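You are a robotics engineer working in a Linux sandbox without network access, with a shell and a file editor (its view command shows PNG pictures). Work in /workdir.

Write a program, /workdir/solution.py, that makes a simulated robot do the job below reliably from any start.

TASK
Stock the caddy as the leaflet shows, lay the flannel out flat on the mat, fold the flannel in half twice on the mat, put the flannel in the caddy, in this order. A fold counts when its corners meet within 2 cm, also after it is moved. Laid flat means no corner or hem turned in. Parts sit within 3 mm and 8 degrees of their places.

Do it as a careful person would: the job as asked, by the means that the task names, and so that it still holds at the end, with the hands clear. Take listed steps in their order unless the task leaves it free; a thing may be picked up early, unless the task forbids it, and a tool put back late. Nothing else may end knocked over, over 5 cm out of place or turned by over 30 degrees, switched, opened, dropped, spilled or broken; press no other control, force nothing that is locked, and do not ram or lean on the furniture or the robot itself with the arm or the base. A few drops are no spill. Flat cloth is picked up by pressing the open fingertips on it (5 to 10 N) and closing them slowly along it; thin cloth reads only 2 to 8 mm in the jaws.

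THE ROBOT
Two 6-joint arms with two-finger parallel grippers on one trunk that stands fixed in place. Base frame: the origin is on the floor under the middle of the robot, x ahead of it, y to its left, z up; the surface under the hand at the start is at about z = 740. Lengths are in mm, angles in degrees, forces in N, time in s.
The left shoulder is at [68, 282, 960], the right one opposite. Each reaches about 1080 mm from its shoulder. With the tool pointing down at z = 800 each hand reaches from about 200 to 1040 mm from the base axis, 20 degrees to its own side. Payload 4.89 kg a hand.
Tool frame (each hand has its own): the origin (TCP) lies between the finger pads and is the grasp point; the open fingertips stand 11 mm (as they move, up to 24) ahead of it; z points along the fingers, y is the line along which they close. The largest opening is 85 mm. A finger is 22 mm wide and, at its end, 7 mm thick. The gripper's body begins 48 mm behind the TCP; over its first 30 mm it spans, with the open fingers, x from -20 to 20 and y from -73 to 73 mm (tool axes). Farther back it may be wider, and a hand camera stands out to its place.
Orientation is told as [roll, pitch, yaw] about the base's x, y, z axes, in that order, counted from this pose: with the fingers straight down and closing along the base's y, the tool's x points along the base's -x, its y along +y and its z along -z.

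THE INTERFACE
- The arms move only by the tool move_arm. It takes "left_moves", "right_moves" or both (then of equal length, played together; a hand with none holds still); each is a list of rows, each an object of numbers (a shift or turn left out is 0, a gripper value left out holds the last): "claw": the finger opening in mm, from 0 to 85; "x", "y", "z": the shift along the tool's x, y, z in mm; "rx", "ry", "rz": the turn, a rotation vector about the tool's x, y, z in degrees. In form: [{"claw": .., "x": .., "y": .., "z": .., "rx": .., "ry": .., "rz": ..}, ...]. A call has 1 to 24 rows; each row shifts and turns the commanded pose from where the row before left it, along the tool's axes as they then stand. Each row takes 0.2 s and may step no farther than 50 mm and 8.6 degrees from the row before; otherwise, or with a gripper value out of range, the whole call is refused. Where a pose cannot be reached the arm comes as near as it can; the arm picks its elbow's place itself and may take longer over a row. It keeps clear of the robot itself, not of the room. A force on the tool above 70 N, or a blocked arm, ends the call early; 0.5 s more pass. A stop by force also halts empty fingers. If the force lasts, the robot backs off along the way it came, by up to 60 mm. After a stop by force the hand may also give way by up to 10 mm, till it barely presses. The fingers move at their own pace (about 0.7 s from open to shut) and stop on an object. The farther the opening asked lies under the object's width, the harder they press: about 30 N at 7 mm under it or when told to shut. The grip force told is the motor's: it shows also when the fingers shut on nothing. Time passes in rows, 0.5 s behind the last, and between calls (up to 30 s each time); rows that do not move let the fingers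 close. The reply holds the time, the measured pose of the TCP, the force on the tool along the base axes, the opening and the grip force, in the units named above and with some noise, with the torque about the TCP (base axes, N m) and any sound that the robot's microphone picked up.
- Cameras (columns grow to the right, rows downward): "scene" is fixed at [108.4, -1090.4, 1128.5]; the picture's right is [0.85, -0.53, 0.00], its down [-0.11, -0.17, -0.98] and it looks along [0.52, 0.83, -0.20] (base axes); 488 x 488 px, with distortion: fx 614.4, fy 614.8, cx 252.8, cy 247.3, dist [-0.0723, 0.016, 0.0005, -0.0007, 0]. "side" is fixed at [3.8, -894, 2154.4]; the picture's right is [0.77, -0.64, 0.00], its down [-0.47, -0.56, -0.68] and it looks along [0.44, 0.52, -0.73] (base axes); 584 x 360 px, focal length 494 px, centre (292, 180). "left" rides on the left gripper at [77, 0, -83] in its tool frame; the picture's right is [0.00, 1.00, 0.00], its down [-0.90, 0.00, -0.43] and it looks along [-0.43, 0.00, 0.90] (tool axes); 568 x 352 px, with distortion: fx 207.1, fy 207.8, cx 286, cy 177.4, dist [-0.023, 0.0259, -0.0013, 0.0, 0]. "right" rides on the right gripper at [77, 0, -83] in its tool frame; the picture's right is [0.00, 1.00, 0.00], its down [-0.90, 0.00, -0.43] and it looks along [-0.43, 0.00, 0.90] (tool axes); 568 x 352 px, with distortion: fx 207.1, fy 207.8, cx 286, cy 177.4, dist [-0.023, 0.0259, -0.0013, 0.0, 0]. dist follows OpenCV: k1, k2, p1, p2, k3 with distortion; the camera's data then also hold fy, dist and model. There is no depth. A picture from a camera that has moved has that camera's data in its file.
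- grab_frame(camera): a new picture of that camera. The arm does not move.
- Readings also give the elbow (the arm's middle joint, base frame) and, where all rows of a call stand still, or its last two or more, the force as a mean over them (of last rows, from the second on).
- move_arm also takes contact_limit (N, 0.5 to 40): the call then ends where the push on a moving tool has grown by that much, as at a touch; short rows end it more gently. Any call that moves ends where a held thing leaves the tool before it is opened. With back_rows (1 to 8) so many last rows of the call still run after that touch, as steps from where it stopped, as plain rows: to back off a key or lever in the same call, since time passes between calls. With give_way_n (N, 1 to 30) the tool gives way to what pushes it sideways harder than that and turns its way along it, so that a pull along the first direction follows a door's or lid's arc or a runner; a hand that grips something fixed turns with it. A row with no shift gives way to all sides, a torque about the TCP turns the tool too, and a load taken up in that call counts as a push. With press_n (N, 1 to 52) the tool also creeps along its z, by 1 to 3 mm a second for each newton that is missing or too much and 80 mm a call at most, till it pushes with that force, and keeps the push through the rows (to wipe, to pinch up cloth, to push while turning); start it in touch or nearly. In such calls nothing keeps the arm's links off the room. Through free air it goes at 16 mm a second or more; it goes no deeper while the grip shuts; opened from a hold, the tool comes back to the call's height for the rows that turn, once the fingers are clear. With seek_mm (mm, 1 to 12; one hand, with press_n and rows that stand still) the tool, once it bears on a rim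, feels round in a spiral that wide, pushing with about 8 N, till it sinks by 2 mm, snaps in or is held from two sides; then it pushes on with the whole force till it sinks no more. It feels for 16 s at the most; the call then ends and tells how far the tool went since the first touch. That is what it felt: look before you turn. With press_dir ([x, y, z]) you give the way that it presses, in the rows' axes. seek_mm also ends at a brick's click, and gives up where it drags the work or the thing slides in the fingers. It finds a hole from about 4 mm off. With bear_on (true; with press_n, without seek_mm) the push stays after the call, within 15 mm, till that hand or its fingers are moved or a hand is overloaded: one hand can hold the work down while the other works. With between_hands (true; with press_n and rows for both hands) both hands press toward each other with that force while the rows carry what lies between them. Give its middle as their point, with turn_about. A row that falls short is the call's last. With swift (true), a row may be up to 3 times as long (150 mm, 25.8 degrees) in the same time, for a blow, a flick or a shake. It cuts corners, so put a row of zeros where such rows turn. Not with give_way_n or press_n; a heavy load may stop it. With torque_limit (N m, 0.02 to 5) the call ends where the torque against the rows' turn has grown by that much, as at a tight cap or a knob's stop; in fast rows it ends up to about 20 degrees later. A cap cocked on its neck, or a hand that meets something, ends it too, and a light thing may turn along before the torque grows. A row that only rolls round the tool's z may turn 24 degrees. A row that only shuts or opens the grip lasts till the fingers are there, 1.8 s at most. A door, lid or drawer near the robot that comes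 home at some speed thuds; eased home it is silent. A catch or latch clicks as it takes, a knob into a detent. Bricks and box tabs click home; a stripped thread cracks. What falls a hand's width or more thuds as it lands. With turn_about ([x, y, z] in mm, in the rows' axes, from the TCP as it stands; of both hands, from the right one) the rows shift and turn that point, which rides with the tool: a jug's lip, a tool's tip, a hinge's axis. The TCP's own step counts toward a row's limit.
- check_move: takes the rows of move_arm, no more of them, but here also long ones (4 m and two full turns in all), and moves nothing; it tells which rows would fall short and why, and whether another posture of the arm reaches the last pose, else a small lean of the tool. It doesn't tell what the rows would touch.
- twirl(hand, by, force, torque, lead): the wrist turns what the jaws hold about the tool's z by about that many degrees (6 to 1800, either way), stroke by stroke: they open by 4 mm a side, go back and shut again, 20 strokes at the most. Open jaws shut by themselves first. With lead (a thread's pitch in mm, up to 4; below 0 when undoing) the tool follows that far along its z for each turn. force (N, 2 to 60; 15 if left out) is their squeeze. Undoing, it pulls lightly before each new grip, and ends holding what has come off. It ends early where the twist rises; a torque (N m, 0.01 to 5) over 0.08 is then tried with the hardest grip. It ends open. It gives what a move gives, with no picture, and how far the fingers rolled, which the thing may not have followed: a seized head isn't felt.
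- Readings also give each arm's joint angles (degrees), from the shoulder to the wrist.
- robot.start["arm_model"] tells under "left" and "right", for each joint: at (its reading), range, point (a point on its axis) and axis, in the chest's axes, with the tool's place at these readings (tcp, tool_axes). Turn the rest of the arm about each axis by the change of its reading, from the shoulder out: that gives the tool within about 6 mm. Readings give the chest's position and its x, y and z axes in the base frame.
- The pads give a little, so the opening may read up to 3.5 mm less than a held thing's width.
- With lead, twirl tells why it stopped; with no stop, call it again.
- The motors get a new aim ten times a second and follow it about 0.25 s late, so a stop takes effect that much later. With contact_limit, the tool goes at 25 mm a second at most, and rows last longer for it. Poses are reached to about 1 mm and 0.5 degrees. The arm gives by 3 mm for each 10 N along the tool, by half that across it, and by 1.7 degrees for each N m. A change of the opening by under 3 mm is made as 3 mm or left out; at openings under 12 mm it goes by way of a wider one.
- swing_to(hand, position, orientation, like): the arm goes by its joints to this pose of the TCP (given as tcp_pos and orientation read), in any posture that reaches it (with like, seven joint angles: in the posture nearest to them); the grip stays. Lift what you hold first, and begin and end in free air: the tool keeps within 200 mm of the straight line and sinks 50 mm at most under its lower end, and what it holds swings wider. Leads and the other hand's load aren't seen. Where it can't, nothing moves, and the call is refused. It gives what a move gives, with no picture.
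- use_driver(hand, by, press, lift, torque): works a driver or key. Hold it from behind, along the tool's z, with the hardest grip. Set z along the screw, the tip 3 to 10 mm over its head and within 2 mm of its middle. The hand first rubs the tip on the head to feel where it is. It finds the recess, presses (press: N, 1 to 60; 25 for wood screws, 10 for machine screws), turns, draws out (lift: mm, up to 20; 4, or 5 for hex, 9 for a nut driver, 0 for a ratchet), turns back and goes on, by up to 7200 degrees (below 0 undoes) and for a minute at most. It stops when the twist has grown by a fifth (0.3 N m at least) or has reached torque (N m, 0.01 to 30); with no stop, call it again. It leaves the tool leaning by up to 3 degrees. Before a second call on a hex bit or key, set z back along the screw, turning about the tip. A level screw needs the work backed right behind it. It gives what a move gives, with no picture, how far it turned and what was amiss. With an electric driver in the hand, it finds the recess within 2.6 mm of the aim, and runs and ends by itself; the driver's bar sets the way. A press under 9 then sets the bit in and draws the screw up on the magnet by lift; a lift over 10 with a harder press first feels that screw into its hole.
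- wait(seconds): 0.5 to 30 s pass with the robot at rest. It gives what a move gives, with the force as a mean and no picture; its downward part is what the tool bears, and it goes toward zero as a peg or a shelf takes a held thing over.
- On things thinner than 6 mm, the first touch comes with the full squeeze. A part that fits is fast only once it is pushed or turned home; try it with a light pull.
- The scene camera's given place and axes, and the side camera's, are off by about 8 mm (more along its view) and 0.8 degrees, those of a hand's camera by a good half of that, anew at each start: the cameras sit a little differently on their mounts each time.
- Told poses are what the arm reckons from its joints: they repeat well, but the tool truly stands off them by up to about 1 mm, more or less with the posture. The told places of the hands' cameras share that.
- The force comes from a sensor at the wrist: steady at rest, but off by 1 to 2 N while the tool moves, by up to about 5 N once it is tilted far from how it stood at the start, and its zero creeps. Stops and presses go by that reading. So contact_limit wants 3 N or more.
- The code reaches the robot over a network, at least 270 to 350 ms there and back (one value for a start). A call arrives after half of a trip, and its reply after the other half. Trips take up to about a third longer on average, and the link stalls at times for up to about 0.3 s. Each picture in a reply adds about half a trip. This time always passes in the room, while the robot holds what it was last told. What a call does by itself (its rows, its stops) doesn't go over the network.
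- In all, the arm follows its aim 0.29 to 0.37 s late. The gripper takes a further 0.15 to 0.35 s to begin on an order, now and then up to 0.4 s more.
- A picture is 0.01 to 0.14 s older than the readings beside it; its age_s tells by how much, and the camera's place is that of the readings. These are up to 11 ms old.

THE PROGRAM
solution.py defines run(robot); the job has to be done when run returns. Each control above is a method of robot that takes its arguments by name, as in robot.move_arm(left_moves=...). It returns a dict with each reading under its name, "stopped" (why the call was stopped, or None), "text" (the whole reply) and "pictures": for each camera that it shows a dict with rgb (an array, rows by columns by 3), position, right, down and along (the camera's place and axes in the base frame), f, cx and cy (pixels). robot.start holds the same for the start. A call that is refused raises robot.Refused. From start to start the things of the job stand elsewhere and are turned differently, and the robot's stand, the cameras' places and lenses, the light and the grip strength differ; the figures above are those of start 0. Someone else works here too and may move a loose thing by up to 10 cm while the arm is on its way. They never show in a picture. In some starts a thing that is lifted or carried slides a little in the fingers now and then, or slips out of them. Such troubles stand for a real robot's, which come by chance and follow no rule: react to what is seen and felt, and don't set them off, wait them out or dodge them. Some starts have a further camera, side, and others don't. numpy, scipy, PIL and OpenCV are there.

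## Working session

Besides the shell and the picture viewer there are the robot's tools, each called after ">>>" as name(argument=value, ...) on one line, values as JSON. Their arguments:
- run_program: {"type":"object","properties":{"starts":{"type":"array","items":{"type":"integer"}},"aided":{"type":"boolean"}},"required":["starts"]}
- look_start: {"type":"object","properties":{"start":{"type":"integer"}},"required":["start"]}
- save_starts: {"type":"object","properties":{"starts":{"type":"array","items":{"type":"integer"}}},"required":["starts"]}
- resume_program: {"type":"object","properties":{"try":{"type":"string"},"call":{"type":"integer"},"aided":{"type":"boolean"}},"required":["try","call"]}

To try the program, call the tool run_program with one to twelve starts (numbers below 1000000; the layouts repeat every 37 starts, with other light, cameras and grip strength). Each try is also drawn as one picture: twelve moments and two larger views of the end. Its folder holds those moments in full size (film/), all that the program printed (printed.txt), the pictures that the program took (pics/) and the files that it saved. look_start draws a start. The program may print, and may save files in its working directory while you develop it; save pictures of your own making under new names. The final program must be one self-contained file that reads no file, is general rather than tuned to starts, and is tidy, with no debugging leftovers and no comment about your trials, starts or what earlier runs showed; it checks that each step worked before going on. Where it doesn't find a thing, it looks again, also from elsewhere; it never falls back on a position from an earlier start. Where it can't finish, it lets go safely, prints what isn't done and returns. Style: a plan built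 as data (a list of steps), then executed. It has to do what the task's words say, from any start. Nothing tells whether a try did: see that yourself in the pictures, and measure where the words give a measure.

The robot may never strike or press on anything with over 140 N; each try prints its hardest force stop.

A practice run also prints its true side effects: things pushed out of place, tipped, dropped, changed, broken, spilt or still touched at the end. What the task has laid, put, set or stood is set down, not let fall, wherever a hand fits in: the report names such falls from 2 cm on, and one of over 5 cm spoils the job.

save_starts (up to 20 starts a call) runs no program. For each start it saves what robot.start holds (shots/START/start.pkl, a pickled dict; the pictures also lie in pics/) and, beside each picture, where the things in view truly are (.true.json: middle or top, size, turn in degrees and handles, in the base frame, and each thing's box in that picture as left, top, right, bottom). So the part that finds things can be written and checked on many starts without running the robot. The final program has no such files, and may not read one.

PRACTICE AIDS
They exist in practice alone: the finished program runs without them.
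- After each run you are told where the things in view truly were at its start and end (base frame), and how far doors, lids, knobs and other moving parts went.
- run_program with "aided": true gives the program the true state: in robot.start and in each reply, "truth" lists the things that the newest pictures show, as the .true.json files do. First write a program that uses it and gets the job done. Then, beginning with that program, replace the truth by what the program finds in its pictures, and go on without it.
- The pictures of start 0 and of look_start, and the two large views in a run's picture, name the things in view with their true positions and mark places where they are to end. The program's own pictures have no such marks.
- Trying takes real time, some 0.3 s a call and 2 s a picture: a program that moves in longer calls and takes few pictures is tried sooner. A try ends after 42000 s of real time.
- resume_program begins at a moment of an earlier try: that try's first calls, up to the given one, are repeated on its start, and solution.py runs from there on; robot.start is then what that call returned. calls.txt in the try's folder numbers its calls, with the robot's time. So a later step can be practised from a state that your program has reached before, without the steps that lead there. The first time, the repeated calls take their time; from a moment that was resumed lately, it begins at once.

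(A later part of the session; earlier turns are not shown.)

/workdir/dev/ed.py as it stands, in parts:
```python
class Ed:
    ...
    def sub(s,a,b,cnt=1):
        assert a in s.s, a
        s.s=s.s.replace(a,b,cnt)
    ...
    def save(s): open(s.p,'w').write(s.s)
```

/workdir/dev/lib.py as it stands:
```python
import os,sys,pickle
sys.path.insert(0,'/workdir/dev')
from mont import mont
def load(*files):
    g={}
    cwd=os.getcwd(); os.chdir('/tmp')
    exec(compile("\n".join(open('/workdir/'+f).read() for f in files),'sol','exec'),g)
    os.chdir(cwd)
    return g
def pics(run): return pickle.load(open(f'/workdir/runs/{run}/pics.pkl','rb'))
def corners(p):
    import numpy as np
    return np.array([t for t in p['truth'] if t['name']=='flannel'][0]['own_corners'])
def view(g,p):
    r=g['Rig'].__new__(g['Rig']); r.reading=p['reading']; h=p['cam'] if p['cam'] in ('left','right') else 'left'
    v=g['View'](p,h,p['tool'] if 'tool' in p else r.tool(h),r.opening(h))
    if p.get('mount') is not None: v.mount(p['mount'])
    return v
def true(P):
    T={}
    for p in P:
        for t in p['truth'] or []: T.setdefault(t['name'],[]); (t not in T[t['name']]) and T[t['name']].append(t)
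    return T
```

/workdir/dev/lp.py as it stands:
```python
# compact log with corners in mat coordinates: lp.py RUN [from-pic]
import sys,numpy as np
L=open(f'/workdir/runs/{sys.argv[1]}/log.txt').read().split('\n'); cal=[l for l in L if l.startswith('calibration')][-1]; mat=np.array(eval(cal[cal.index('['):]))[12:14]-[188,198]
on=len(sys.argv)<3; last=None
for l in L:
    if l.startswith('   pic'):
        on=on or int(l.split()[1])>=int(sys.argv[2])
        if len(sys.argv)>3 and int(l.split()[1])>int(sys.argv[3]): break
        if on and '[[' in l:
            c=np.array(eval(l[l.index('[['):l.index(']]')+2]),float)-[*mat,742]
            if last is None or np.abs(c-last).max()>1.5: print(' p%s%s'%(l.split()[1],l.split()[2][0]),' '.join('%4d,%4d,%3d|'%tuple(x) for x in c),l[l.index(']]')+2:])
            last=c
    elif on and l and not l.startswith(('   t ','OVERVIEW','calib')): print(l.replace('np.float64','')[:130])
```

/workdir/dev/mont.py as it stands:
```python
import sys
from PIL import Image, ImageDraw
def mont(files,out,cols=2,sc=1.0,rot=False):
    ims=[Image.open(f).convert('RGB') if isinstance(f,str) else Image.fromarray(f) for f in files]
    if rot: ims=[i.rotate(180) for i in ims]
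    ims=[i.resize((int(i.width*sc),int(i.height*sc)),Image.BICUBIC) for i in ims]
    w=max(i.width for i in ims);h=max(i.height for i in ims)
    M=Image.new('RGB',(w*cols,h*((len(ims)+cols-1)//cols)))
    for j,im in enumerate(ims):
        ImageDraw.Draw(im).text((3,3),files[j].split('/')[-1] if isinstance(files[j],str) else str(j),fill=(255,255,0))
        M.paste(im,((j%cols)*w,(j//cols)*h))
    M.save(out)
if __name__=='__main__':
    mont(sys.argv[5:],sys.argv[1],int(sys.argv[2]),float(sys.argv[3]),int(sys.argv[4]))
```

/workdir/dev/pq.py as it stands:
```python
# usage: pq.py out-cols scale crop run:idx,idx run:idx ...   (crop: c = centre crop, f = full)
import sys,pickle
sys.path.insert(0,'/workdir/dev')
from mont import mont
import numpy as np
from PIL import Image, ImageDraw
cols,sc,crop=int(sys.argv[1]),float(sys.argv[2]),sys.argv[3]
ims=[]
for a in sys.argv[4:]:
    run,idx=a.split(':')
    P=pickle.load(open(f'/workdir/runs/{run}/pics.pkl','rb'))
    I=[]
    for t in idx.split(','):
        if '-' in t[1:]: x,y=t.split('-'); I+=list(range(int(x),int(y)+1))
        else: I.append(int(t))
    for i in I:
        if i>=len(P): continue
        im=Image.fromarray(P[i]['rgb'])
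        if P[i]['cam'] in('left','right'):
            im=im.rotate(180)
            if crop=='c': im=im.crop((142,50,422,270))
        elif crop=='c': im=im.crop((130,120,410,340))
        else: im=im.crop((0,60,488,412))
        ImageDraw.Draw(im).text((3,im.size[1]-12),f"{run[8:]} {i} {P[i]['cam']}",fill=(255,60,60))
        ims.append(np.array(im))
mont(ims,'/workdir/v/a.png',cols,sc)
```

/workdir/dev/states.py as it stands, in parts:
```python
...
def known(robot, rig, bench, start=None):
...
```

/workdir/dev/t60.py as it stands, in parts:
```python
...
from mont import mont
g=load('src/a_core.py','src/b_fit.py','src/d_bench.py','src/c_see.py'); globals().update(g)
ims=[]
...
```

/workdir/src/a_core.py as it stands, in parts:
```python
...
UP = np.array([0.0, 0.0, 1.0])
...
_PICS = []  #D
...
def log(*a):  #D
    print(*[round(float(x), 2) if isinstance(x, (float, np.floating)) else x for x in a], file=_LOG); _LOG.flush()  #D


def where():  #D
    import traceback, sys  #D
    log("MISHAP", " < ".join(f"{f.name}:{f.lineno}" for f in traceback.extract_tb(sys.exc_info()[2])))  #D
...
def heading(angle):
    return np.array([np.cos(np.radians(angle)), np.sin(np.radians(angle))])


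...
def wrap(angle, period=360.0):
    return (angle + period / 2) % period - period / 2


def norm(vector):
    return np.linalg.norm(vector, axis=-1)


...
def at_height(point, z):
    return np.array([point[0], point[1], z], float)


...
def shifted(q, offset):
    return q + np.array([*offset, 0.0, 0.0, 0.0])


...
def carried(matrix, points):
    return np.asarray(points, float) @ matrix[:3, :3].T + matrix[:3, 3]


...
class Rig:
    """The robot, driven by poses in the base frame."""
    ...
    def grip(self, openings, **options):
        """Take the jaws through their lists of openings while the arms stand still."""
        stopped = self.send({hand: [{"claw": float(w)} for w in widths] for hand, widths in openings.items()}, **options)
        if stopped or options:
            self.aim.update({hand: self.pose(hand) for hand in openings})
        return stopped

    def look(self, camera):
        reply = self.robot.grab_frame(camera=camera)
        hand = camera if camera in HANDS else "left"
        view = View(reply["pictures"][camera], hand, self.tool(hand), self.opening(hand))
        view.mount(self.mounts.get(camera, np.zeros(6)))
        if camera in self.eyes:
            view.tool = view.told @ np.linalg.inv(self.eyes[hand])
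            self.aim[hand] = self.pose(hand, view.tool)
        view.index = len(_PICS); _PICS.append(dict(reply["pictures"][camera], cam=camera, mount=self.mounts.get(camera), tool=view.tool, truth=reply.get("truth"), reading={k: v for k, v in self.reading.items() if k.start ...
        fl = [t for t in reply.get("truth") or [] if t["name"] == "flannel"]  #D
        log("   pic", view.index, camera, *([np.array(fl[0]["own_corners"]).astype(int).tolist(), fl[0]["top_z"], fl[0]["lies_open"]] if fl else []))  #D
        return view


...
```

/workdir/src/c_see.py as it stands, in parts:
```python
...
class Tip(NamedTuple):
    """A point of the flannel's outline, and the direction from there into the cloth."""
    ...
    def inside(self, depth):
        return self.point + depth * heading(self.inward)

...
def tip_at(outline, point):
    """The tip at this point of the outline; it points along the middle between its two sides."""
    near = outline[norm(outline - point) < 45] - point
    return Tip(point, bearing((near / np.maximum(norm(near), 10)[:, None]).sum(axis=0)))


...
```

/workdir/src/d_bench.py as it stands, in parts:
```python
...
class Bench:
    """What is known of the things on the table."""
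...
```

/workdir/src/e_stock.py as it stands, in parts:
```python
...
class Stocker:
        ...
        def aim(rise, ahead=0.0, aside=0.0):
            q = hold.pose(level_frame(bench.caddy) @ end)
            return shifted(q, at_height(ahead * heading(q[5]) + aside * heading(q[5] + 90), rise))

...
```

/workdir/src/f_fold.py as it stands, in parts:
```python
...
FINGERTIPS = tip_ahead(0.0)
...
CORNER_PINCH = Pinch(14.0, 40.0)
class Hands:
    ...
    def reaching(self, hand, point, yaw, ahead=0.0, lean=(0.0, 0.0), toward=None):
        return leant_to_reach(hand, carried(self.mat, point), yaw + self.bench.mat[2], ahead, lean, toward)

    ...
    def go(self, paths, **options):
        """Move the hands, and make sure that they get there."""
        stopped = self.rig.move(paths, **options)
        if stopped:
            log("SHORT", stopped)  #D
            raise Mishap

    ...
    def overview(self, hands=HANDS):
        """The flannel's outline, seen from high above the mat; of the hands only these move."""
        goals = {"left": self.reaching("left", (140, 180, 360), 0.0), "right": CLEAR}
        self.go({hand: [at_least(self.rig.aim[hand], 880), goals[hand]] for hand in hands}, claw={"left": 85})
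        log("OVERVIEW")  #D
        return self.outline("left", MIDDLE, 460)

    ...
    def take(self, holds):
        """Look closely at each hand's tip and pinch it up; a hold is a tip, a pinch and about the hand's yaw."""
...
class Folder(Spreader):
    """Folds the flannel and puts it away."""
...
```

```bash
cd /workdir; ls -d runs/04[4-9]*; for d in runs/04[4-9]*; do n=$(basename $d); echo "== $n"; python dev/lp.py $n 2>/dev/null | cut -c1-100 | grep -v "^ENDS" | tail -13; done 2>&1 | head -100
```

```text
runs/044_start8
runs/045_start15
runs/046_start8
runs/047_start15
runs/048_start8
runs/049_start8
== 044_start8
 p10s    7, 115, 70|  -14,  70, -1|  -22,  75,  3|   17, 111, 79|  830.0 0.26
LOWER [-19.  70.] [141.1  64. ] [(5.7), (2.0)]
 p13s   26, 115, 70|    5,  71,  3|    0,  76,  9|   36, 110, 79|  831.0 0.25
LOWER [ 4. 71.] [162.1  68. ] [(3.6), (1.0)]
 p16l    8, 104, 25|    5,  71,  3|    0,  76,  9|   17,  98, 33|  784.0 0.25
 p18l    9,  78, 14|    5,  71,  2|    0,  76,  4|   16,  64, 20|  765.0 0.26
FOLDED [161.1 162.  164.2 166.7] [[-1.0, 57.0], [160.0, 54.0], [174.0, 216.0], [10.0, 223.0]]
PUSHED
 p19l    1,  78, 16|    5,  71,  1|   -2,  76,  2|   13,  64, 19|  781.0 0.22
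HOLDS faces 0.0 0.0 [-34.5 -28.5]
HOLDS faces 0.0 0.0 [-36.5 -28.5]
HOLDS faces 0.0 0.0 [-36.5 -28.5]
MISHAP run:1758 < stow:1713 < take_by_faces:1479
== 045_start15
 p4s  -54,  63,  1|  -32,  90,  1|  -40, 111, 77|  -38, 108, 81|  823.0 0.26
LOWER [-59.5  61. ] [104.5  54. ] [(3.6), (1.0)]
 p7s  -45,  68, 19|  -24,  96,  9|  -32, 112, 80|  -31, 110, 84|  826.0 0.26
LOWER [-46.8  63. ] [110.8  59. ] [(14.3), (1.0)]
 p10l  -45,  67, 16|  -24,  95,  7|  -40,  79, 35|  -39,  76, 38|  780.0 0.26
 p12l  -45,  66,  9|  -25,  94,  4|  -45,  70, 12|  -44,  62, 10|  756.0 0.26
FOLDED [161.3 161.2 158.8 164.7] [[-49.0, 62.0], [112.0, 54.0], [121.0, 215.0], [-38.0, 227.0]]
HOLDS faces 4.0 3.2 [14.1 15.1]
 p14l  -39,  65, 16|  -24,  94,  1|  -42,  70, 20|  -39,  62, 17|  762.0 0.26
 p16s   98,  64,213|   80, 200,102|   99,  69,217|   99,  62,213|  959.0 0.11
 p17l   76,-221, 34|  147,-112,  7|   76,-216, 39|   77,-223, 35|  781.0 0.25
STOWED
 p19l   63,-220,  8|  147,-112,  8|   63,-215, 10|   65,-223,  9|  764.0 0.26
== 046_start8
HOLDS faces 3.2 10.8 [28.7 29.7]
 p2l  -48,  53, 12|  264,  38,  2|  261,  40,  7|  -49,  57, 13|  757.0 0.5
 p4s   -4,  51, 83|  -50,  51,-21|  -41,  33,-15|   -6,  56, 90|  832.0 0.26
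LOWER [-44.7  38.2] [-55.7 196.2] [(7.8), (3.2)]
 p7l  -28,  42, 35|  -50,  50,-21|  -41,  33,-15|  -32,  46, 43|  785.0 0.25
 p9l  -41,  40,  4|  -51,  51,-20|  -42,  33,-15|  -43,  44,  6|  764.0 0.26
FOLDED [149.4 163.7 152.4 156.2] [[-40.0, 38.0], [109.0, 48.0], [97.0, 211.0], [-54.0, 193.0]]
HOLDS faces 5.5 2.8 [43.4 38.4]
 p11l  -35,  41, 10|  -50,  58, -1|  -39,  40,-14|  -42,  55, 17|  766.0 0.24
 p13s   99,  39,203|   73, 182,126|   77, 179,101|   98,  53,211|  963.0 0.11
 p14l   80,-224, 26|   52,-196, 13|  105,-123,  5|   77,-210, 34|  784.0 0.23
STOWED
 p16l   71,-224,  8|   52,-199, 13|  105,-123,  5|   69,-214, 13|  774.0 0.25
== 047_start15
 p31s  -34,  44,-25|  -39,  64,-27|  122,  53,204|  120,  57,208|  951.0 0.31
 p32s  -35,  44,-25|  -40,  64,-26|  129,  54,168|  127,  57,173|  916.0 0.32
 p33s  -35,  44,-25|  -40,  64,-27|   -5,  54, 80|   -6,  58, 85|  827.0 0.26
LOWER [-46.7  45. ] [-55.7 204. ] [(3.6), (5.0)]
 p37l  -34,  44,-25|  -39,  64,-27|  -32,  48, 33|  -33,  52, 38|  780.0 0.25
 p39l  -34,  44,-25|  -38,  64,-28|  -46,  47, -2|  -48,  49, -2|  762.0 0.25
FOLDED [149.9 163.8 144.7 156.1] [[-46.0, 47.0], [104.0, 52.0], [95.0, 216.0], [-49.0, 204.0]]
HOLDS faces 4.4 4.0 [42.5 39.5]
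 p41l  -37,  51, -7|  -26,  67, -1|  -49,  46, 23|  -51,  49, 26|  776.0 0.24
 p43s   93,  51,178|  104,  65,187|   95,  46,221|   96,  48,225|  973.0 0.07
 p44l   87,-212,  5|   87,-205, 10|   72,-224, 42|   71,-221, 46|  795.0 0.21
STOWED
 p46l   91,-214,  5|   84,-201,  7|   55,-223, 24|   56,-222, 26|  776.0 0.25
== 048_start8
 p4s -119,  49,177|   81,  38,  1|   79,  44,  7| -118,  55,179|  921.0 0.33
 p5r   29,  49, 85|   81,  38,  1|   79,  43,  7|   30,  55, 85|  827.0 0.23
LOWER [81.8 39.2] [ 86.8 198.2] [(1.0), (2.0)]
 p7l   61,  41, 42|   81,  38,  1|   79,  43,  7|   62,  47, 41|  784.0 0.24
 p9l   78,  38,  9|   81,  37,  1|   79,  43,  5|   83,  45,  9|  767.0 0.24
FOLDED [135.3 162.1 141.5 160.2] [[-51.0, 42.0], [84.0, 35.0], [90.0, 197.0], [-51.0, 202.0]]
HOLDS faces 3.9 3.2 [46. 48.]
 p11l   58,  33,  6|   80,  38,  1|   79,  43,  6|   66,  41,  6|  769.0 0.22
 p13s   76,  32, 77|   57, 108,  1|   75, 119,  6|   72,  43, 67|  915.0 0.11
 p14l  133,  33,  1|  192, 113,  1|  190, 110, 19|  138,  43,  1|  776.0 0.22
 p16s  141,  31,108|  126, 126, 28|  135, 133, 32|  140,  41,100|  949.0 0.11
 p17l  159,-236,  7|  226,-140,  5|  227,-138, 18|  163,-227,  5|  784.0 0.24
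STOWED
== 049_start8
LOWER [113.5  36.2] [118.5 195.2] [(2.0), (1.0)]
 p6r   53,  50, 86|  105,  36,  1|  104,  41,  7|   54,  55, 87|  829.0 0.26
LOWER [106.5  37.2] [110.5 196.2] [(1.0), (2.0)]
 p8l   82,  40, 41|  105,  36,  1|  104,  41,  7|   83,  46, 42|  784.0 0.26
 p10l  102,  37,  9|  104,  35,  1|  104,  40,  5|  107,  44,  9|  767.0 0.26
FOLDED [156.9 162.6 161.8 159.8] [[-49.0, 41.0], [108.0, 33.0], [114.0, 196.0], [-48.0, 201.0]]
HOLDS faces 9.7 12.4 [19.3 31.3]
 p12l   94,  36,  9|   99,  33,  1|   97,  37,  5|   99,  42,  9|  768.0 0.25
 p14s   75,  32, 47|   58,  33, 34|   71,  30, 39|   75,  42, 38|  926.0 0.08
 p15l  166,  33,  8|  168,  31,  1|  167,  31,  4|  171,  41,  9|  785.0 0.23
 p17s  142,  31, 79|  121,  32, 68|  139,  29, 71|  141,  43, 70|  961.0 0.07
 p18l  197,-231, 12|  195,-236,  5|  196,-236,  8|  202,-223, 12|  784.0 0.23
STOWED
```

```bash
cd /workdir; cut -c1-200 dev/states.py; cat dev/exp18.py; cat dev/build.sh; python - <<'E'
import pickle
P=pickle.load(open('/workdir/runs/049_start8/pics.pkl','rb'))
print([t for t in P[-1]['truth'] if t['name']=='flannel'])
E
```

```text
STATES = {0: {'mounts': {'left': [1.818, 0.418, -4.957, -0.08, 0.113, 0.121], 'right': [-3.21, -2.054, -1.73, 0.295, -0.123, -0.064]}, 'mat': [783.08, 303.65, 0.03], 'caddy': [763.4, -39.55, 0.02], 'e
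STARTS = {0: [695, 324, 986, 628, -202, 984], 1: [564, 289, 1055, 413, -585, 1089], 3: [599, 292, 1086, 713, -360, 1031], 5: [671, 332, 1032, 628, -161, 1057], 6: [647, 395, 1076, 429, -557, 1110], 8:


def where():
    import traceback
    log("MISHAP", " < ".join(f"{f.name}:{f.lineno}" for f in traceback.extract_tb(__import__("sys").exc_info()[2])))


def known(robot, rig, bench, start=None):
    if start is None:
        here = np.r_[robot.start["left_tcp_pos"], robot.start["right_tcp_pos"]]
        start = min(STARTS, key=lambda s: norm(here - STARTS[s]))
    state = STATES[start]
    rig.mounts = {k: np.array(v) for k, v in state["mounts"].items()}
    rig.eyes = {k: np.array(v) for k, v in state["eyes"].items()}
    bench.mat, bench.caddy = np.array(state["mat"]), np.array(state["caddy"])
    log("calibration 1", [0] * 12 + state["mat"])
    return start


LIMIT = 420
V = {"flings": 4, "short1": 0, "short2": 0, "draw": 5, "aside": 0, "pitch": 10}
POINTS = {281.0: (8, 1), 301.3: (15, 0), 313.2: (18, 1), 337.0: (1, 0)}


def run(robot):
    rig, bench = Rig(robot), Bench()
    folder = Folder(rig, bench)
    try:
        start, _ = POINTS[min(POINTS, key=lambda t: abs(t - robot.start["t"]))]
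        known(robot, rig, bench, start)
        log("VARIANT", V)
        folder.stow(folder.fold_again(folder.folded()))
    except (Mishap, Failed, robot.Refused):
        where()
        log(__import__("sys").exc_info()[1])
        rig.look("scene")
    finally:
        pickle.dump(_PICS, open("pics.pkl", "wb"))
#!/bin/bash
cd /workdir; cat "$@" > solution.py; python3 -m py_compile solution.py && date
[{'name': 'flannel', 'centre': [771.0, 55.0, 750.0], 'corners': [[696.0, 140.0, 750.0], [687.0, -19.0, 755.0], [841.0, -30.0, 750.0], [855.0, 128.0, 747.0]], 'top_z': 764.0, 'own_corners': [[841.0, -25.0, 755.0], [840.0, -30.0, 747.0], [841.0, -30.0, 750.0], [847.0, -17.0, 754.0]], 'lies_open': 0.26}]
```

```bash
cd /workdir/dev; python pq.py 3 1.8 c 049_start8:8,9,12,13,15,20
```

```text
(no output)
```

View /workdir/v/a.png

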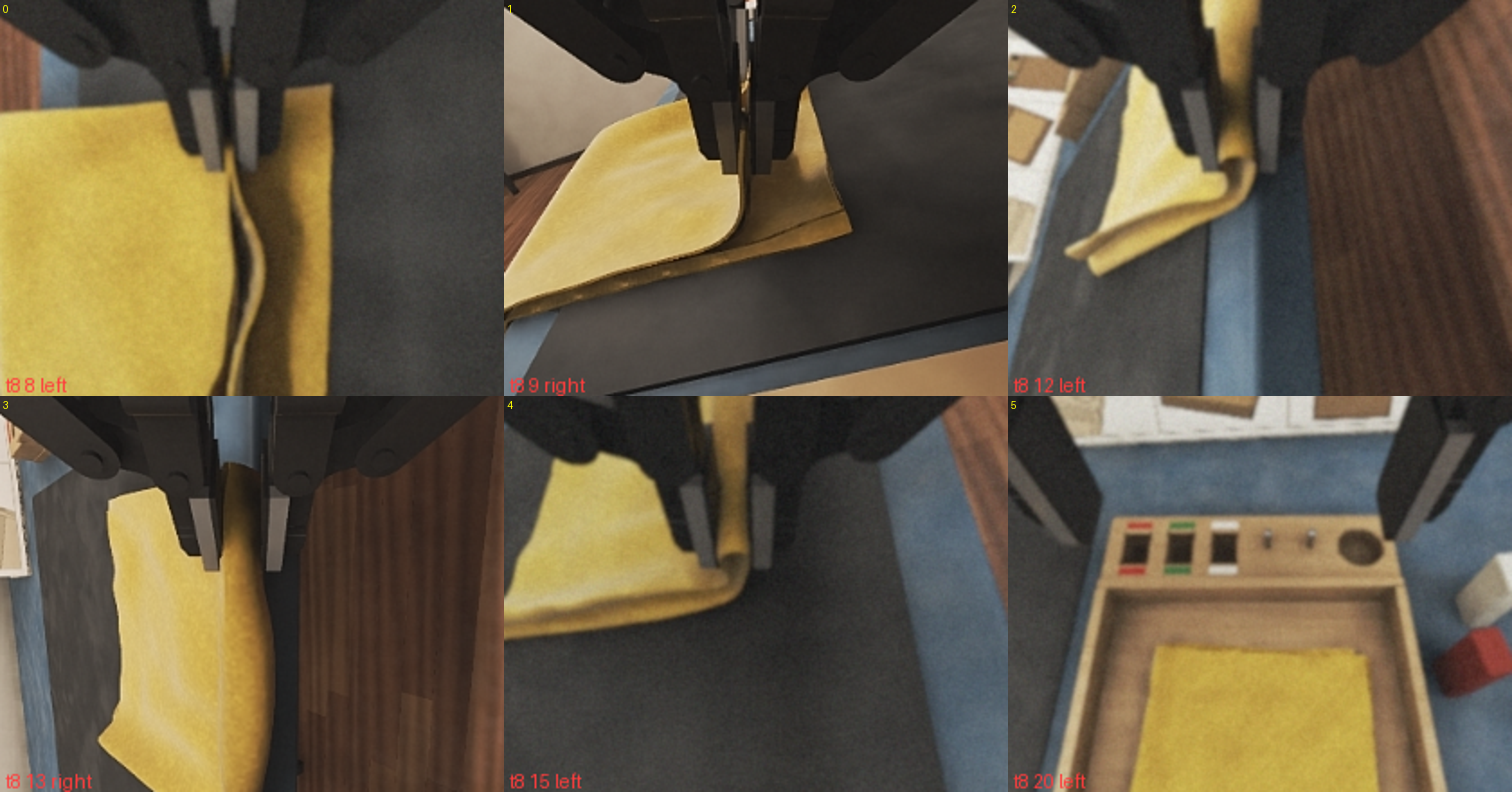

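```bash
cd /workdir; python - <<'E'
import sys; sys.path.insert(0,'dev')
from ed import Ed
e=Ed('src/a_core.py')
e.sub('''_PICS.append(dict(reply["pictures"][camera], cam=camera,''','''_PICS.append(dict(reply["pictures"][camera], rgb=cv2.imencode(".jpg", np.ascontiguousarray(reply["pictures"][camera]["rgb"][..., ::-1]), [cv2.IMWRITE_JPEG_QUALITY, 97, cv2.IMWRITE_JPEG_SAMPLING_FACTOR, cv2.IMWRITE_JPEG_SAMPLING_FACTOR_444])[1].tobytes(), cam=camera,''')
e.save()
E
cat > dev/pk.py <<'E'
import pickle, numpy as np, cv2
def load(run):
    P=pickle.load(open(f'/workdir/runs/{run}/pics.pkl','rb'))
    for p in P:
        if isinstance(p['rgb'],bytes): p['rgb']=np.ascontiguousarray(cv2.imdecode(np.frombuffer(p['rgb'],np.uint8),1)[...,::-1])
    return P
E
sed -i "s#P=pickle.load(open(f'/workdir/runs/{run}/pics.pkl','rb'))#P=load(run)#; s#^from mont import mont#from mont import mont\nfrom pk import load#" dev/pq.py
grep -n "pickle.load" dev/t60.py dev/t63.py dev/lib.py
python - <<'E'
import sys; sys.path.insert(0,'/workdir/dev')
from pk import load
import cv2, numpy as np
P=load('049_start8')
print([len(cv2.imencode(".jpg", p['rgb'], [cv2.IMWRITE_JPEG_QUALITY, 97, cv2.IMWRITE_JPEG_SAMPLING_FACTOR, cv2.IMWRITE_JPEG_SAMPLING_FACTOR_444])[1]) for p in P[:6]])
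E
cat > dev/exp19.py <<'E'


def true_corners(folder):
    folder.rig.look("left")
    fl = [t for t in _PICS[-1]["truth"] if t["name"] == "flannel"][0]
    return carried(np.linalg.inv(folder.mat), fl["own_corners"])


def run(robot):
    rig, bench = Rig(robot), Bench()
    folder = Folder(rig, bench)
    try:
        start = known(robot, rig, bench)
        outline = folder.overview()
        corners = true_corners(folder)
        middle = outline.mean(axis=0)
        order = [k for k in np.argsort(-norm(corners[:, :2] - middle)) if corners[k, 2] < 4 and norm(outline - corners[k, :2]).min() < 6][:2]
        for k in order:
            try:
                corners = true_corners(folder)
                tip = tip_at(outline, corners[k, :2])
                folder.take({"left": (tip, CORNER_PINCH, 0.0)})
                way = at_height(-heading(tip.inward), 0)
                q = rig.aim["left"]
                folder.go({"left": [shifted(q, 90 * UP)] * 5 + [shifted(q, 35 * way + 20 * UP)]})
                rig.grip({"left": [50]})
                folder.go({"left": [shifted(rig.aim["left"], 70 * UP)]})
                c = true_corners(folder)[k]
                log("CREASE after pinch", k, c)
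                for name, force, rows, depth in (("8N", 8.0, 5, 5), ("35N", 35.0, 5, 9), ("15N long", 15.0, 72, 12), ("open", 6.0, 0, 14)):
                    if c[2] < 5:
                        break
                    spot = Tip(c[:2], tip.inward).inside(depth - 4)
                    yaw = wrap(tip.inward + 90, 180)
                    folder.go({"left": [folder.reaching("left", at_height(spot, rise), yaw, FINGERTIPS) for rise in (70, 35, 20, 6)]}, claw={"left": 0}, step=15)
                    if rows:
                        for _ in range(max(rows // 24, 1)):
                            rig.grip({"left": [0] * min(rows, 24)}, press_n=force)
                    else:
                        rig.grip({"left": [0, 0, 0, 0, 18, 18, 32, 32, 42, 42, 50]}, press_n=force)
                    pressed = true_corners(folder)[k]
                    folder.go({"left": [shifted(rig.aim["left"], 60 * UP)] * 3})
                    c = true_corners(folder)[k]
                    log("CREASE after", name, pressed, c)
                outline = folder.overview(["left"])
            except Mishap:
                where()
    except (Mishap, Failed, robot.Refused):
        where()
        log(__import__("sys").exc_info()[1])
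    finally:
        pickle.dump(_PICS, open("pics.pkl", "wb"))
E
cp solution.py dev/sol_050.txt
dev/build.sh src/a_core.py src/b_fit.py src/d_bench.py src/c_see.py src/e_stock.py src/f_fold.py dev/states.py dev/exp19.py
```

```text
dev/t60.py:8:    run,idx=a.split(':'); P=pickle.load(open(f'/workdir/runs/{run}/pics.pkl','rb'))
dev/t63.py:10:        i=int([l for l in L[k:] if l.startswith('   pic')][0].split()[1]); P=pickle.load(open(f[:-7]+'pics.pkl','rb'))
dev/lib.py:10:def pics(run): return pickle.load(open(f'/workdir/runs/{run}/pics.pkl','rb'))
[96101, 95221, 92716, 84546, 85067, 90318]
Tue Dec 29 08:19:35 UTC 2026
```

>>> run_program(starts=[0,1,3,5,6,8,9,13,14,15,18,24], aided=true)

```text
start 0: the program ran to its end; ended at 32 s after 20 calls; force stops 0; side effects: none; picture: runs/051_start0/film.png
truly, at the start (base frame, mm): red compound stick middle [948.0, -148.0, 771.0], turned -65.0 degrees; green compound stick middle [664.0, -268.0, 771.0], turned -72.0 degrees; white compound stick middle [961.0, -320.0, 771.0], turned -30.0 degrees; felt drum middle [656.0, -342.0, 754.0], turned 177.0 degrees; felt drum middle [773.0, -389.0, 754.0], turned -153.0 degrees; polish pot middle [752.0, -249.0, 764.0], turned 49.0 degrees; flannel middle [728.0, 316.0, 763.0], its own corners [[791.0, 393.0, 751.0], [718.0, 330.0, 743.0], [642.0, 215.0, 743.0], [773.0, 291.0, 744.0]], 18% lying open; mat top [783.0, 305.0, 742.0], turned -90.0 degrees; caddy top [731.0, -40.0, 746.0], turned -90.0 degrees; polishing caddy middle [763.0, -40.0, 764.0], turned -90.0 degrees
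truly, at the end (base frame, mm): red compound stick middle [948.0, -148.0, 771.0], turned -65.0 degrees; green compound stick middle [664.0, -268.0, 771.0], turned -72.0 degrees; white compound stick middle [961.0, -320.0, 771.0], turned -30.0 degrees; felt drum middle [656.0, -342.0, 754.0], turned 177.0 degrees; felt drum middle [773.0, -389.0, 754.0], turned -153.0 degrees; polish pot middle [752.0, -249.0, 764.0], turned 49.0 degrees; flannel middle [717.0, 306.0, 762.0], its own corners [[791.0, 390.0, 751.0], [718.0, 330.0, 743.0], [661.0, 174.0, 743.0], [766.0, 292.0, 743.0]], 22% lying open; mat top [783.0, 305.0, 742.0], turned -90.0 degrees; caddy top [731.0, -40.0, 746.0], turned -90.0 degrees; polishing caddy middle [763.0, -40.0, 764.0], turned -90.0 degrees

start 1: the program ran to its end; ended at 40 s after 20 calls; force stops 0; side effects: none; picture: runs/051_start1/film.png
truly, at the start (base frame, mm): red compound stick middle [997.0, -211.0, 771.0], turned 40.0 degrees; green compound stick middle [843.0, -218.0, 771.0], turned 55.0 degrees; white compound stick middle [751.0, -326.0, 771.0], turned 105.0 degrees; felt drum middle [999.0, -302.0, 754.0], turned 20.0 degrees; felt drum middle [736.0, -191.0, 754.0], turned 3.0 degrees; polish pot middle [859.0, -400.0, 764.0], turned 156.0 degrees; flannel middle [847.0, 331.0, 765.0], its own corners [[851.0, 435.0, 763.0], [825.0, 343.0, 743.0], [818.0, 210.0, 743.0], [904.0, 341.0, 743.0]], 18% lying open; mat top [833.0, 305.0, 742.0], turned -90.0 degrees; caddy top [781.0, -40.0, 746.0], turned -90.0 degrees
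truly, at the end (base frame, mm): red compound stick middle [997.0, -211.0, 771.0], turned 40.0 degrees; green compound stick middle [843.0, -218.0, 771.0], turned 55.0 degrees; white compound stick middle [751.0, -326.0, 771.0], turned 105.0 degrees; felt drum middle [999.0, -302.0, 754.0], turned 20.0 degrees; felt drum middle [736.0, -191.0, 754.0], turned 3.0 degrees; polish pot middle [859.0, -400.0, 764.0], turned 156.0 degrees; flannel middle [838.0, 320.0, 763.0], its own corners [[847.0, 433.0, 761.0], [825.0, 343.0, 743.0], [771.0, 209.0, 743.0], [904.0, 341.0, 743.0]], 21% lying open; mat top [833.0, 305.0, 742.0], turned -90.0 degrees; caddy top [781.0, -40.0, 746.0], turned -90.0 degrees; polishing caddy middle [813.0, -40.0, 764.0], turned -90.0 degrees

start 3: the program ran to its end; ended at 41 s after 22 calls; force stops 0; side effects: none; picture: runs/051_start3/film.png
truly, at the start (base frame, mm): red compound stick middle [770.0, -435.0, 771.0], turned 160.0 degrees; green compound stick middle [851.0, -343.0, 771.0], turned 53.0 degrees; white compound stick middle [952.0, -244.0, 771.0], turned 60.0 degrees; felt drum middle [963.0, -360.0, 754.0], turned 2.0 degrees; felt drum middle [755.0, -335.0, 754.0], turned 123.0 degrees; polish pot middle [648.0, -392.0, 764.0], turned 54.0 degrees; flannel middle [764.0, 173.0, 764.0], its own corners [[806.0, 266.0, 753.0], [748.0, 191.0, 743.0], [727.0, 62.0, 743.0], [804.0, 160.0, 743.0]], 18% lying open; mat top [783.0, 205.0, 742.0], turned -90.0 degrees; caddy top [731.0, -140.0, 746.0], turned -90.0 degrees; polishing caddy middle [763.0, -140.0, 764.0], turned -90.0 degrees
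truly, at the end (base frame, mm): red compound stick middle [770.0, -435.0, 771.0], turned 160.0 degrees; green compound stick middle [851.0, -343.0, 771.0], turned 53.0 degrees; white compound stick middle [952.0, -244.0, 771.0], turned 60.0 degrees; felt drum middle [963.0, -360.0, 754.0], turned 2.0 degrees; felt drum middle [755.0, -335.0, 754.0], turned 123.0 degrees; polish pot middle [648.0, -392.0, 764.0], turned 54.0 degrees; flannel middle [753.0, 153.0, 759.0], its own corners [[803.0, 267.0, 755.0], [748.0, 191.0, 743.0], [693.0, 50.0, 745.0], [799.0, 125.0, 743.0]], 22% lying open; caddy top [731.0, -140.0, 746.0], turned -90.0 degrees; polishing caddy middle [763.0, -140.0, 764.0], turned -90.0 degrees

start 5: the program ran to its end; ended at 28 s after 15 calls; force stops 0; side effects: none; picture: runs/051_start5/film.png
truly, at the start (base frame, mm): red compound stick middle [929.0, -338.0, 771.0], turned -156.0 degrees; green compound stick middle [868.0, -216.0, 771.0], turned -56.0 degrees; white compound stick middle [985.0, -230.0, 771.0], turned -13.0 degrees; felt drum middle [805.0, -299.0, 754.0], turned -82.0 degrees; felt drum middle [948.0, -98.0, 754.0], turned -110.0 degrees; polish pot middle [752.0, -233.0, 764.0], turned -27.0 degrees; flannel middle [751.0, 295.0, 764.0], its own corners [[819.0, 372.0, 752.0], [745.0, 318.0, 743.0], [708.0, 209.0, 743.0], [783.0, 252.0, 743.0]], 16% lying open; caddy top [731.0, -40.0, 746.0], turned -90.0 degrees; polishing caddy middle [763.0, -40.0, 764.0], turned -90.0 degrees
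truly, at the end (base frame, mm): red compound stick middle [929.0, -338.0, 771.0], turned -156.0 degrees; green compound stick middle [868.0, -216.0, 771.0], turned -56.0 degrees; white compound stick middle [985.0, -230.0, 771.0], turned -13.0 degrees; felt drum middle [805.0, -299.0, 754.0], turned -82.0 degrees; felt drum middle [948.0, -98.0, 754.0], turned -110.0 degrees; polish pot middle [752.0, -233.0, 764.0], turned -27.0 degrees; flannel middle [748.0, 284.0, 764.0], its own corners [[817.0, 372.0, 753.0], [745.0, 318.0, 743.0], [719.0, 199.0, 743.0], [772.0, 235.0, 760.0]], 19% lying open; mat top [783.0, 305.0, 742.0], turned -90.0 degrees; caddy top [731.0, -40.0, 746.0], turned -90.0 degrees; polishing caddy middle [763.0, -40.0, 764.0], turned -90.0 degrees

start 6: the program ran to its end; ended at 74 s after 37 calls; force stops 0; side effects: none; picture: runs/051_start6/film.png
truly, at the start (base frame, mm): red compound stick middle [867.0, -217.0, 771.0], turned -71.0 degrees; green compound stick middle [675.0, -168.0, 771.0], turned -54.0 degrees; white compound stick middle [928.0, -167.0, 771.0], turned 116.0 degrees; felt drum middle [931.0, -240.0, 754.0], turned 169.0 degrees; felt drum middle [990.0, -59.0, 754.0], turned 0.0 degrees; polish pot middle [747.0, -213.0, 764.0], turned 51.0 degrees; flannel middle [797.0, 307.0, 764.0], its own corners [[807.0, 415.0, 753.0], [780.0, 316.0, 743.0], [777.0, 184.0, 743.0], [844.0, 325.0, 744.0]], 18% lying open; mat top [783.0, 355.0, 742.0], turned -90.0 degrees; caddy top [731.0, 10.0, 746.0], turned -90.0 degrees
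truly, at the end (base frame, mm): red compound stick middle [867.0, -217.0, 771.0], turned -71.0 degrees; green compound stick middle [675.0, -168.0, 771.0], turned -54.0 degrees; white compound stick middle [928.0, -167.0, 771.0], turned 116.0 degrees; felt drum middle [931.0, -240.0, 754.0], turned 169.0 degrees; felt drum middle [990.0, -59.0, 754.0], turned 0.0 degrees; polish pot middle [747.0, -213.0, 764.0], turned 51.0 degrees; flannel middle [813.0, 304.0, 760.0], its own corners [[795.0, 430.0, 743.0], [792.0, 321.0, 745.0], [773.0, 154.0, 743.0], [866.0, 335.0, 743.0]], 21% lying open; mat top [783.0, 355.0, 742.0], turned -90.0 degrees; caddy top [731.0, 10.0, 746.0], turned -90.0 degrees; polishing caddy middle [763.0, 10.0, 764.0], turned -90.0 degrees

start 8: the program ran to its end; ended at 77 s after 39 calls; force stops 0; side effects: none; picture: runs/051_start8/film.png
truly, at the start (base frame, mm): red compound stick middle [827.0, -92.0, 771.0], turned -80.0 degrees; green compound stick middle [737.0, -181.0, 771.0], turned -111.0 degrees; white compound stick middle [885.0, -123.0, 771.0], turned 94.0 degrees; felt drum middle [794.0, -160.0, 754.0], turned 139.0 degrees; felt drum middle [881.0, -254.0, 754.0], turned 50.0 degrees; polish pot middle [786.0, -233.0, 764.0], turned -90.0 degrees; flannel middle [879.0, 391.0, 764.0], its own corners [[884.0, 495.0, 754.0], [864.0, 398.0, 743.0], [881.0, 261.0, 743.0], [936.0, 411.0, 743.0]], 18% lying open; mat top [833.0, 405.0, 742.0], turned -90.0 degrees; caddy top [781.0, 60.0, 746.0], turned -90.0 degrees; polishing caddy middle [813.0, 60.0, 764.0], turned -90.0 degrees
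truly, at the end (base frame, mm): red compound stick middle [827.0, -92.0, 771.0], turned -80.0 degrees; green compound stick middle [737.0, -181.0, 771.0], turned -111.0 degrees; white compound stick middle [885.0, -123.0, 771.0], turned 94.0 degrees; felt drum middle [794.0, -160.0, 754.0], turned 139.0 degrees; felt drum middle [881.0, -254.0, 754.0], turned 50.0 degrees; polish pot middle [786.0, -233.0, 764.0], turned -90.0 degrees; flannel middle [894.0, 399.0, 764.0], its own corners [[867.0, 471.0, 744.0], [869.0, 392.0, 744.0], [867.0, 258.0, 749.0], [978.0, 445.0, 746.0]], 19% lying open; mat top [833.0, 405.0, 742.0], turned -90.0 degrees; caddy top [781.0, 60.0, 746.0], turned -90.0 degrees; polishing caddy middle [813.0, 60.0, 764.0], turned -90.0 degrees

start 9: the program ran to its end; ended at 32 s after 15 calls; force stops 0; side effects: none; picture: runs/051_start9/film.png
truly, at the start (base frame, mm): red compound stick middle [921.0, -438.0, 771.0], turned -146.0 degrees; green compound stick middle [688.0, -306.0, 771.0], turned 128.0 degrees; white compound stick middle [955.0, -204.0, 771.0], turned 38.0 degrees; felt drum middle [917.0, -354.0, 754.0], turned 142.0 degrees; felt drum middle [679.0, -389.0, 754.0], turned 121.0 degrees; polish pot middle [836.0, -314.0, 764.0], turned 171.0 degrees; flannel middle [820.0, 276.0, 765.0], its own corners [[840.0, 364.0, 758.0], [801.0, 284.0, 743.0], [810.0, 167.0, 743.0], [872.0, 275.0, 750.0]], 16% lying open; mat top [783.0, 205.0, 742.0], turned -90.0 degrees; caddy top [731.0, -140.0, 746.0], turned -90.0 degrees
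truly, at the end (base frame, mm): red compound stick middle [921.0, -438.0, 771.0], turned -146.0 degrees; green compound stick middle [688.0, -306.0, 771.0], turned 128.0 degrees; white compound stick middle [955.0, -204.0, 771.0], turned 38.0 degrees; felt drum middle [917.0, -354.0, 754.0], turned 142.0 degrees; felt drum middle [679.0, -389.0, 754.0], turned 121.0 degrees; polish pot middle [836.0, -314.0, 764.0], turned 171.0 degrees; flannel middle [819.0, 263.0, 761.0], its own corners [[839.0, 363.0, 758.0], [801.0, 284.0, 743.0], [824.0, 144.0, 743.0], [871.0, 273.0, 753.0]], 18% lying open; mat top [783.0, 205.0, 742.0], turned -90.0 degrees; caddy top [731.0, -140.0, 746.0], turned -90.0 degrees; polishing caddy middle [763.0, -140.0, 764.0], turned -90.0 degrees

start 13: the program ran to its end; ended at 42 s after 22 calls; force stops 0; side effects: none; picture: runs/051_start13/film.png
truly, at the start (base frame, mm): red compound stick middle [728.0, -344.0, 771.0], turned 120.0 degrees; green compound stick middle [821.0, -240.0, 771.0], turned -169.0 degrees; white compound stick middle [813.0, -306.0, 771.0], turned -45.0 degrees; felt drum middle [750.0, -292.0, 754.0], turned -152.0 degrees; felt drum middle [724.0, -241.0, 754.0], turned 147.0 degrees; polish pot middle [895.0, -310.0, 764.0], turned 167.0 degrees; flannel middle [843.0, 294.0, 766.0], its own corners [[904.0, 370.0, 755.0], [834.0, 307.0, 743.0], [782.0, 199.0, 743.0], [887.0, 265.0, 743.0]], 17% lying open; mat top [833.0, 255.0, 742.0], turned -90.0 degrees; caddy top [781.0, -90.0, 746.0], turned -90.0 degrees; polishing caddy middle [813.0, -90.0, 764.0], turned -90.0 degrees
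truly, at the end (base frame, mm): red compound stick middle [728.0, -344.0, 771.0], turned 120.0 degrees; green compound stick middle [821.0, -240.0, 771.0], turned -169.0 degrees; white compound stick middle [813.0, -306.0, 771.0], turned -45.0 degrees; felt drum middle [750.0, -292.0, 754.0], turned -152.0 degrees; felt drum middle [724.0, -241.0, 754.0], turned 147.0 degrees; polish pot middle [895.0, -310.0, 764.0], turned 167.0 degrees; flannel middle [832.0, 283.0, 762.0], its own corners [[904.0, 370.0, 755.0], [834.0, 307.0, 743.0], [762.0, 171.0, 747.0], [884.0, 265.0, 743.0]], 21% lying open; mat top [833.0, 255.0, 742.0], turned -90.0 degrees; caddy top [781.0, -90.0, 746.0], turned -90.0 degrees; polishing caddy middle [813.0, -90.0, 764.0], turned -90.0 degrees; caddy leaflet middle [1151.0, -27.0, 873.0], turned -91.0 degrees

start 14: the program ran to its end; ended at 30 s after 15 calls; force stops 0; side effects: none; picture: runs/051_start14/film.png
truly, at the start (base frame, mm): red compound stick middle [765.0, -190.0, 771.0], turned 119.0 degrees; green compound stick middle [936.0, -215.0, 771.0], turned 173.0 degrees; white compound stick middle [850.0, -142.0, 771.0], turned -179.0 degrees; felt drum middle [709.0, -111.0, 754.0], turned -52.0 degrees; felt drum middle [964.0, 49.0, 754.0], turned -66.0 degrees; polish pot middle [636.0, -166.0, 764.0], turned -57.0 degrees; flannel middle [760.0, 459.0, 763.0], its own corners [[814.0, 535.0, 763.0], [750.0, 480.0, 743.0], [666.0, 360.0, 743.0], [806.0, 437.0, 743.0]], 19% lying open; mat top [783.0, 405.0, 742.0], turned -90.0 degrees; caddy top [731.0, 60.0, 746.0], turned -90.0 degrees; polishing caddy middle [763.0, 60.0, 764.0], turned -90.0 degrees
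truly, at the end (base frame, mm): red compound stick middle [765.0, -190.0, 771.0], turned 119.0 degrees; green compound stick middle [936.0, -215.0, 771.0], turned 173.0 degrees; white compound stick middle [850.0, -142.0, 771.0], turned -179.0 degrees; felt drum middle [709.0, -111.0, 754.0], turned -52.0 degrees; felt drum middle [964.0, 49.0, 754.0], turned -66.0 degrees; polish pot middle [636.0, -166.0, 764.0], turned -57.0 degrees; flannel middle [745.0, 450.0, 761.0], its own corners [[813.0, 534.0, 763.0], [750.0, 480.0, 743.0], [629.0, 354.0, 745.0], [797.0, 440.0, 743.0]], 21% lying open; mat top [783.0, 405.0, 742.0], turned -90.0 degrees; caddy top [731.0, 60.0, 746.0], turned -90.0 degrees; polishing caddy middle [763.0, 60.0, 764.0], turned -90.0 degrees

start 15: the program ran to its end; ended at 25 s after 15 calls; force stops 0; side effects: none; picture: runs/051_start15/film.png
truly, at the start (base frame, mm): red compound stick middle [814.0, -165.0, 771.0], turned 153.0 degrees; green compound stick middle [1021.0, -131.0, 771.0], turned -4.0 degrees; white compound stick middle [1009.0, -59.0, 771.0], turned 36.0 degrees; felt drum middle [827.0, -92.0, 754.0], turned -61.0 degrees; felt drum middle [858.0, -247.0, 754.0], turned 47.0 degrees; polish pot middle [734.0, -122.0, 764.0], turned 22.0 degrees; flannel middle [831.0, 416.0, 765.0], its own corners [[840.0, 521.0, 755.0], [807.0, 426.0, 743.0], [813.0, 313.0, 743.0], [891.0, 420.0, 746.0]], 17% lying open; mat top [833.0, 405.0, 742.0], turned -90.0 degrees; caddy top [781.0, 60.0, 746.0], turned -90.0 degrees; polishing caddy middle [813.0, 60.0, 764.0], turned -90.0 degrees
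truly, at the end (base frame, mm): red compound stick middle [814.0, -165.0, 771.0], turned 153.0 degrees; green compound stick middle [1021.0, -131.0, 771.0], turned -4.0 degrees; white compound stick middle [1009.0, -59.0, 771.0], turned 36.0 degrees; felt drum middle [827.0, -92.0, 754.0], turned -61.0 degrees; felt drum middle [858.0, -247.0, 754.0], turned 47.0 degrees; polish pot middle [734.0, -122.0, 764.0], turned 22.0 degrees; flannel middle [826.0, 400.0, 761.0], its own corners [[840.0, 520.0, 755.0], [807.0, 426.0, 743.0], [807.0, 284.0, 744.0], [898.0, 401.0, 757.0]], 20% lying open; caddy top [781.0, 60.0, 746.0], turned -90.0 degrees; polishing caddy middle [813.0, 60.0, 764.0], turned -90.0 degrees

start 18: the program ran to its end; ended at 36 s after 20 calls; force stops 0; side effects: none; picture: runs/051_start18/film.png
truly, at the start (base frame, mm): red compound stick middle [763.0, -241.0, 771.0], turned -103.0 degrees; green compound stick middle [708.0, -303.0, 771.0], turned 13.0 degrees; white compound stick middle [628.0, -296.0, 771.0], turned -71.0 degrees; felt drum middle [993.0, -384.0, 754.0], turned 86.0 degrees; felt drum middle [848.0, -303.0, 754.0], turned -101.0 degrees; polish pot middle [972.0, -188.0, 764.0], turned 96.0 degrees; flannel middle [813.0, 308.0, 763.0], its own corners [[884.0, 381.0, 751.0], [803.0, 327.0, 743.0], [726.0, 231.0, 743.0], [853.0, 276.0, 743.0]], 18% lying open; mat top [783.0, 255.0, 742.0], turned -90.0 degrees; caddy top [731.0, -90.0, 746.0], turned -90.0 degrees; polishing caddy middle [763.0, -90.0, 764.0], turned -90.0 degrees
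truly, at the end (base frame, mm): red compound stick middle [763.0, -241.0, 771.0], turned -103.0 degrees; green compound stick middle [708.0, -303.0, 771.0], turned 13.0 degrees; white compound stick middle [628.0, -296.0, 771.0], turned -71.0 degrees; felt drum middle [993.0, -384.0, 754.0], turned 86.0 degrees; felt drum middle [848.0, -303.0, 754.0], turned -101.0 degrees; polish pot middle [972.0, -188.0, 764.0], turned 96.0 degrees; flannel middle [800.0, 301.0, 760.0], its own corners [[883.0, 380.0, 752.0], [803.0, 327.0, 743.0], [696.0, 223.0, 746.0], [853.0, 276.0, 743.0]], 19% lying open; mat top [783.0, 255.0, 742.0], turned -90.0 degrees; caddy top [731.0, -90.0, 746.0], turned -90.0 degrees; polishing caddy middle [763.0, -90.0, 764.0], turned -90.0 degrees

start 24: the program ran to its end; ended at 73 s after 38 calls; force stops 0; side effects: pk flannel is still touched; picture: runs/051_start24/film.png
truly, at the start (base frame, mm): red compound stick middle [857.0, -243.0, 771.0], turned 178.0 degrees; green compound stick middle [985.0, -216.0, 771.0], turned -163.0 degrees; white compound stick middle [995.0, -71.0, 771.0], turned 4.0 degrees; felt drum middle [766.0, -332.0, 754.0], turned -168.0 degrees; felt drum middle [796.0, -154.0, 754.0], turned -103.0 degrees; polish pot middle [683.0, -181.0, 764.0], turned 125.0 degrees; flannel middle [881.0, 305.0, 766.0], its own corners [[908.0, 401.0, 755.0], [866.0, 321.0, 743.0], [844.0, 182.0, 743.0], [934.0, 304.0, 743.0]], 18% lying open; mat top [833.0, 355.0, 742.0], turned -90.0 degrees; caddy top [781.0, 10.0, 746.0], turned -90.0 degrees; polishing caddy middle [813.0, 10.0, 764.0], turned -90.0 degrees
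truly, at the end (base frame, mm): red compound stick middle [857.0, -243.0, 771.0], turned 178.0 degrees; green compound stick middle [985.0, -216.0, 771.0], turned -163.0 degrees; white compound stick middle [995.0, -71.0, 771.0], turned 4.0 degrees; felt drum middle [766.0, -332.0, 754.0], turned -168.0 degrees; felt drum middle [796.0, -154.0, 754.0], turned -103.0 degrees; polish pot middle [683.0, -181.0, 764.0], turned 125.0 degrees; flannel middle [873.0, 284.0, 759.0], its own corners [[908.0, 396.0, 756.0], [866.0, 321.0, 743.0], [836.0, 155.0, 749.0], [938.0, 279.0, 743.0]], 22% lying open; mat top [833.0, 355.0, 742.0], turned -90.0 degrees; caddy top [781.0, 10.0, 746.0], turned -90.0 degrees; polishing caddy middle [813.0, 10.0, 764.0], turned -90.0 degrees; caddy leaflet middle [1137.0, 13.0, 873.0], turned -95.0 degrees
```

```bash
cd /workdir; grep -h "CREASE\|MISHAP" runs/051_start*/log.txt
```

```text
CREASE after pinch 2 [65.9 68.4  1. ]
CREASE after pinch 2 [131.8  95.2  11. ]
CREASE after 8N [130.8  99.2   0. ] [127.8 103.2   1. ]
CREASE after pinch 2 [118.1 112.9  18. ]
CREASE after 8N [119.1 114.9   0. ] [118.1 113.9   5. ]
MISHAP run:1839 < go:1313
CREASE after pinch 2 [ 33.2 149.3   3. ]
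CREASE after pinch 2 [162.5  78.1   2. ]
CREASE after pinch 2 [ 99.6 169.5   6. ]
CREASE after 8N [102.6 165.5   0. ] [100.6 166.5   4. ]
CREASE after pinch 2 [177.6   6.7   8. ]
CREASE after 8N [181.6   3.7   0. ] [182.6   3.7   5. ]
MISHAP run:1839 < go:1313
MISHAP run:1819 < take:1360
CREASE after pinch 2 [100.5  38.2  17. ]
CREASE after 8N [100.5  41.2   0. ] [98.5 40.2  5. ]
MISHAP run:1839 < go:1313
CREASE after pinch 2 [125.   92.2   1. ]
CREASE after pinch 2 [181.8  -7.5  13. ]
CREASE after 8N [183.8  -4.5  -2. ] [184.8  -6.5   4. ]
CREASE after pinch 3 [267.7 179.6  12. ]
CREASE after 8N [271.7 174.6   0. ] [271.7 179.6   1. ]
CREASE after pinch 2 [224.5  29.8  18. ]
CREASE after 8N [224.5  32.8   0. ] [222.5  31.8   6. ]
MISHAP run:1839 < go:1313
CREASE after pinch 3 [334.8 236.6   9. ]
CREASE after 8N [331.8 239.6   0. ] [333.8 238.6   4. ]
CREASE after pinch 2 [228.4 136.6   1. ]
```

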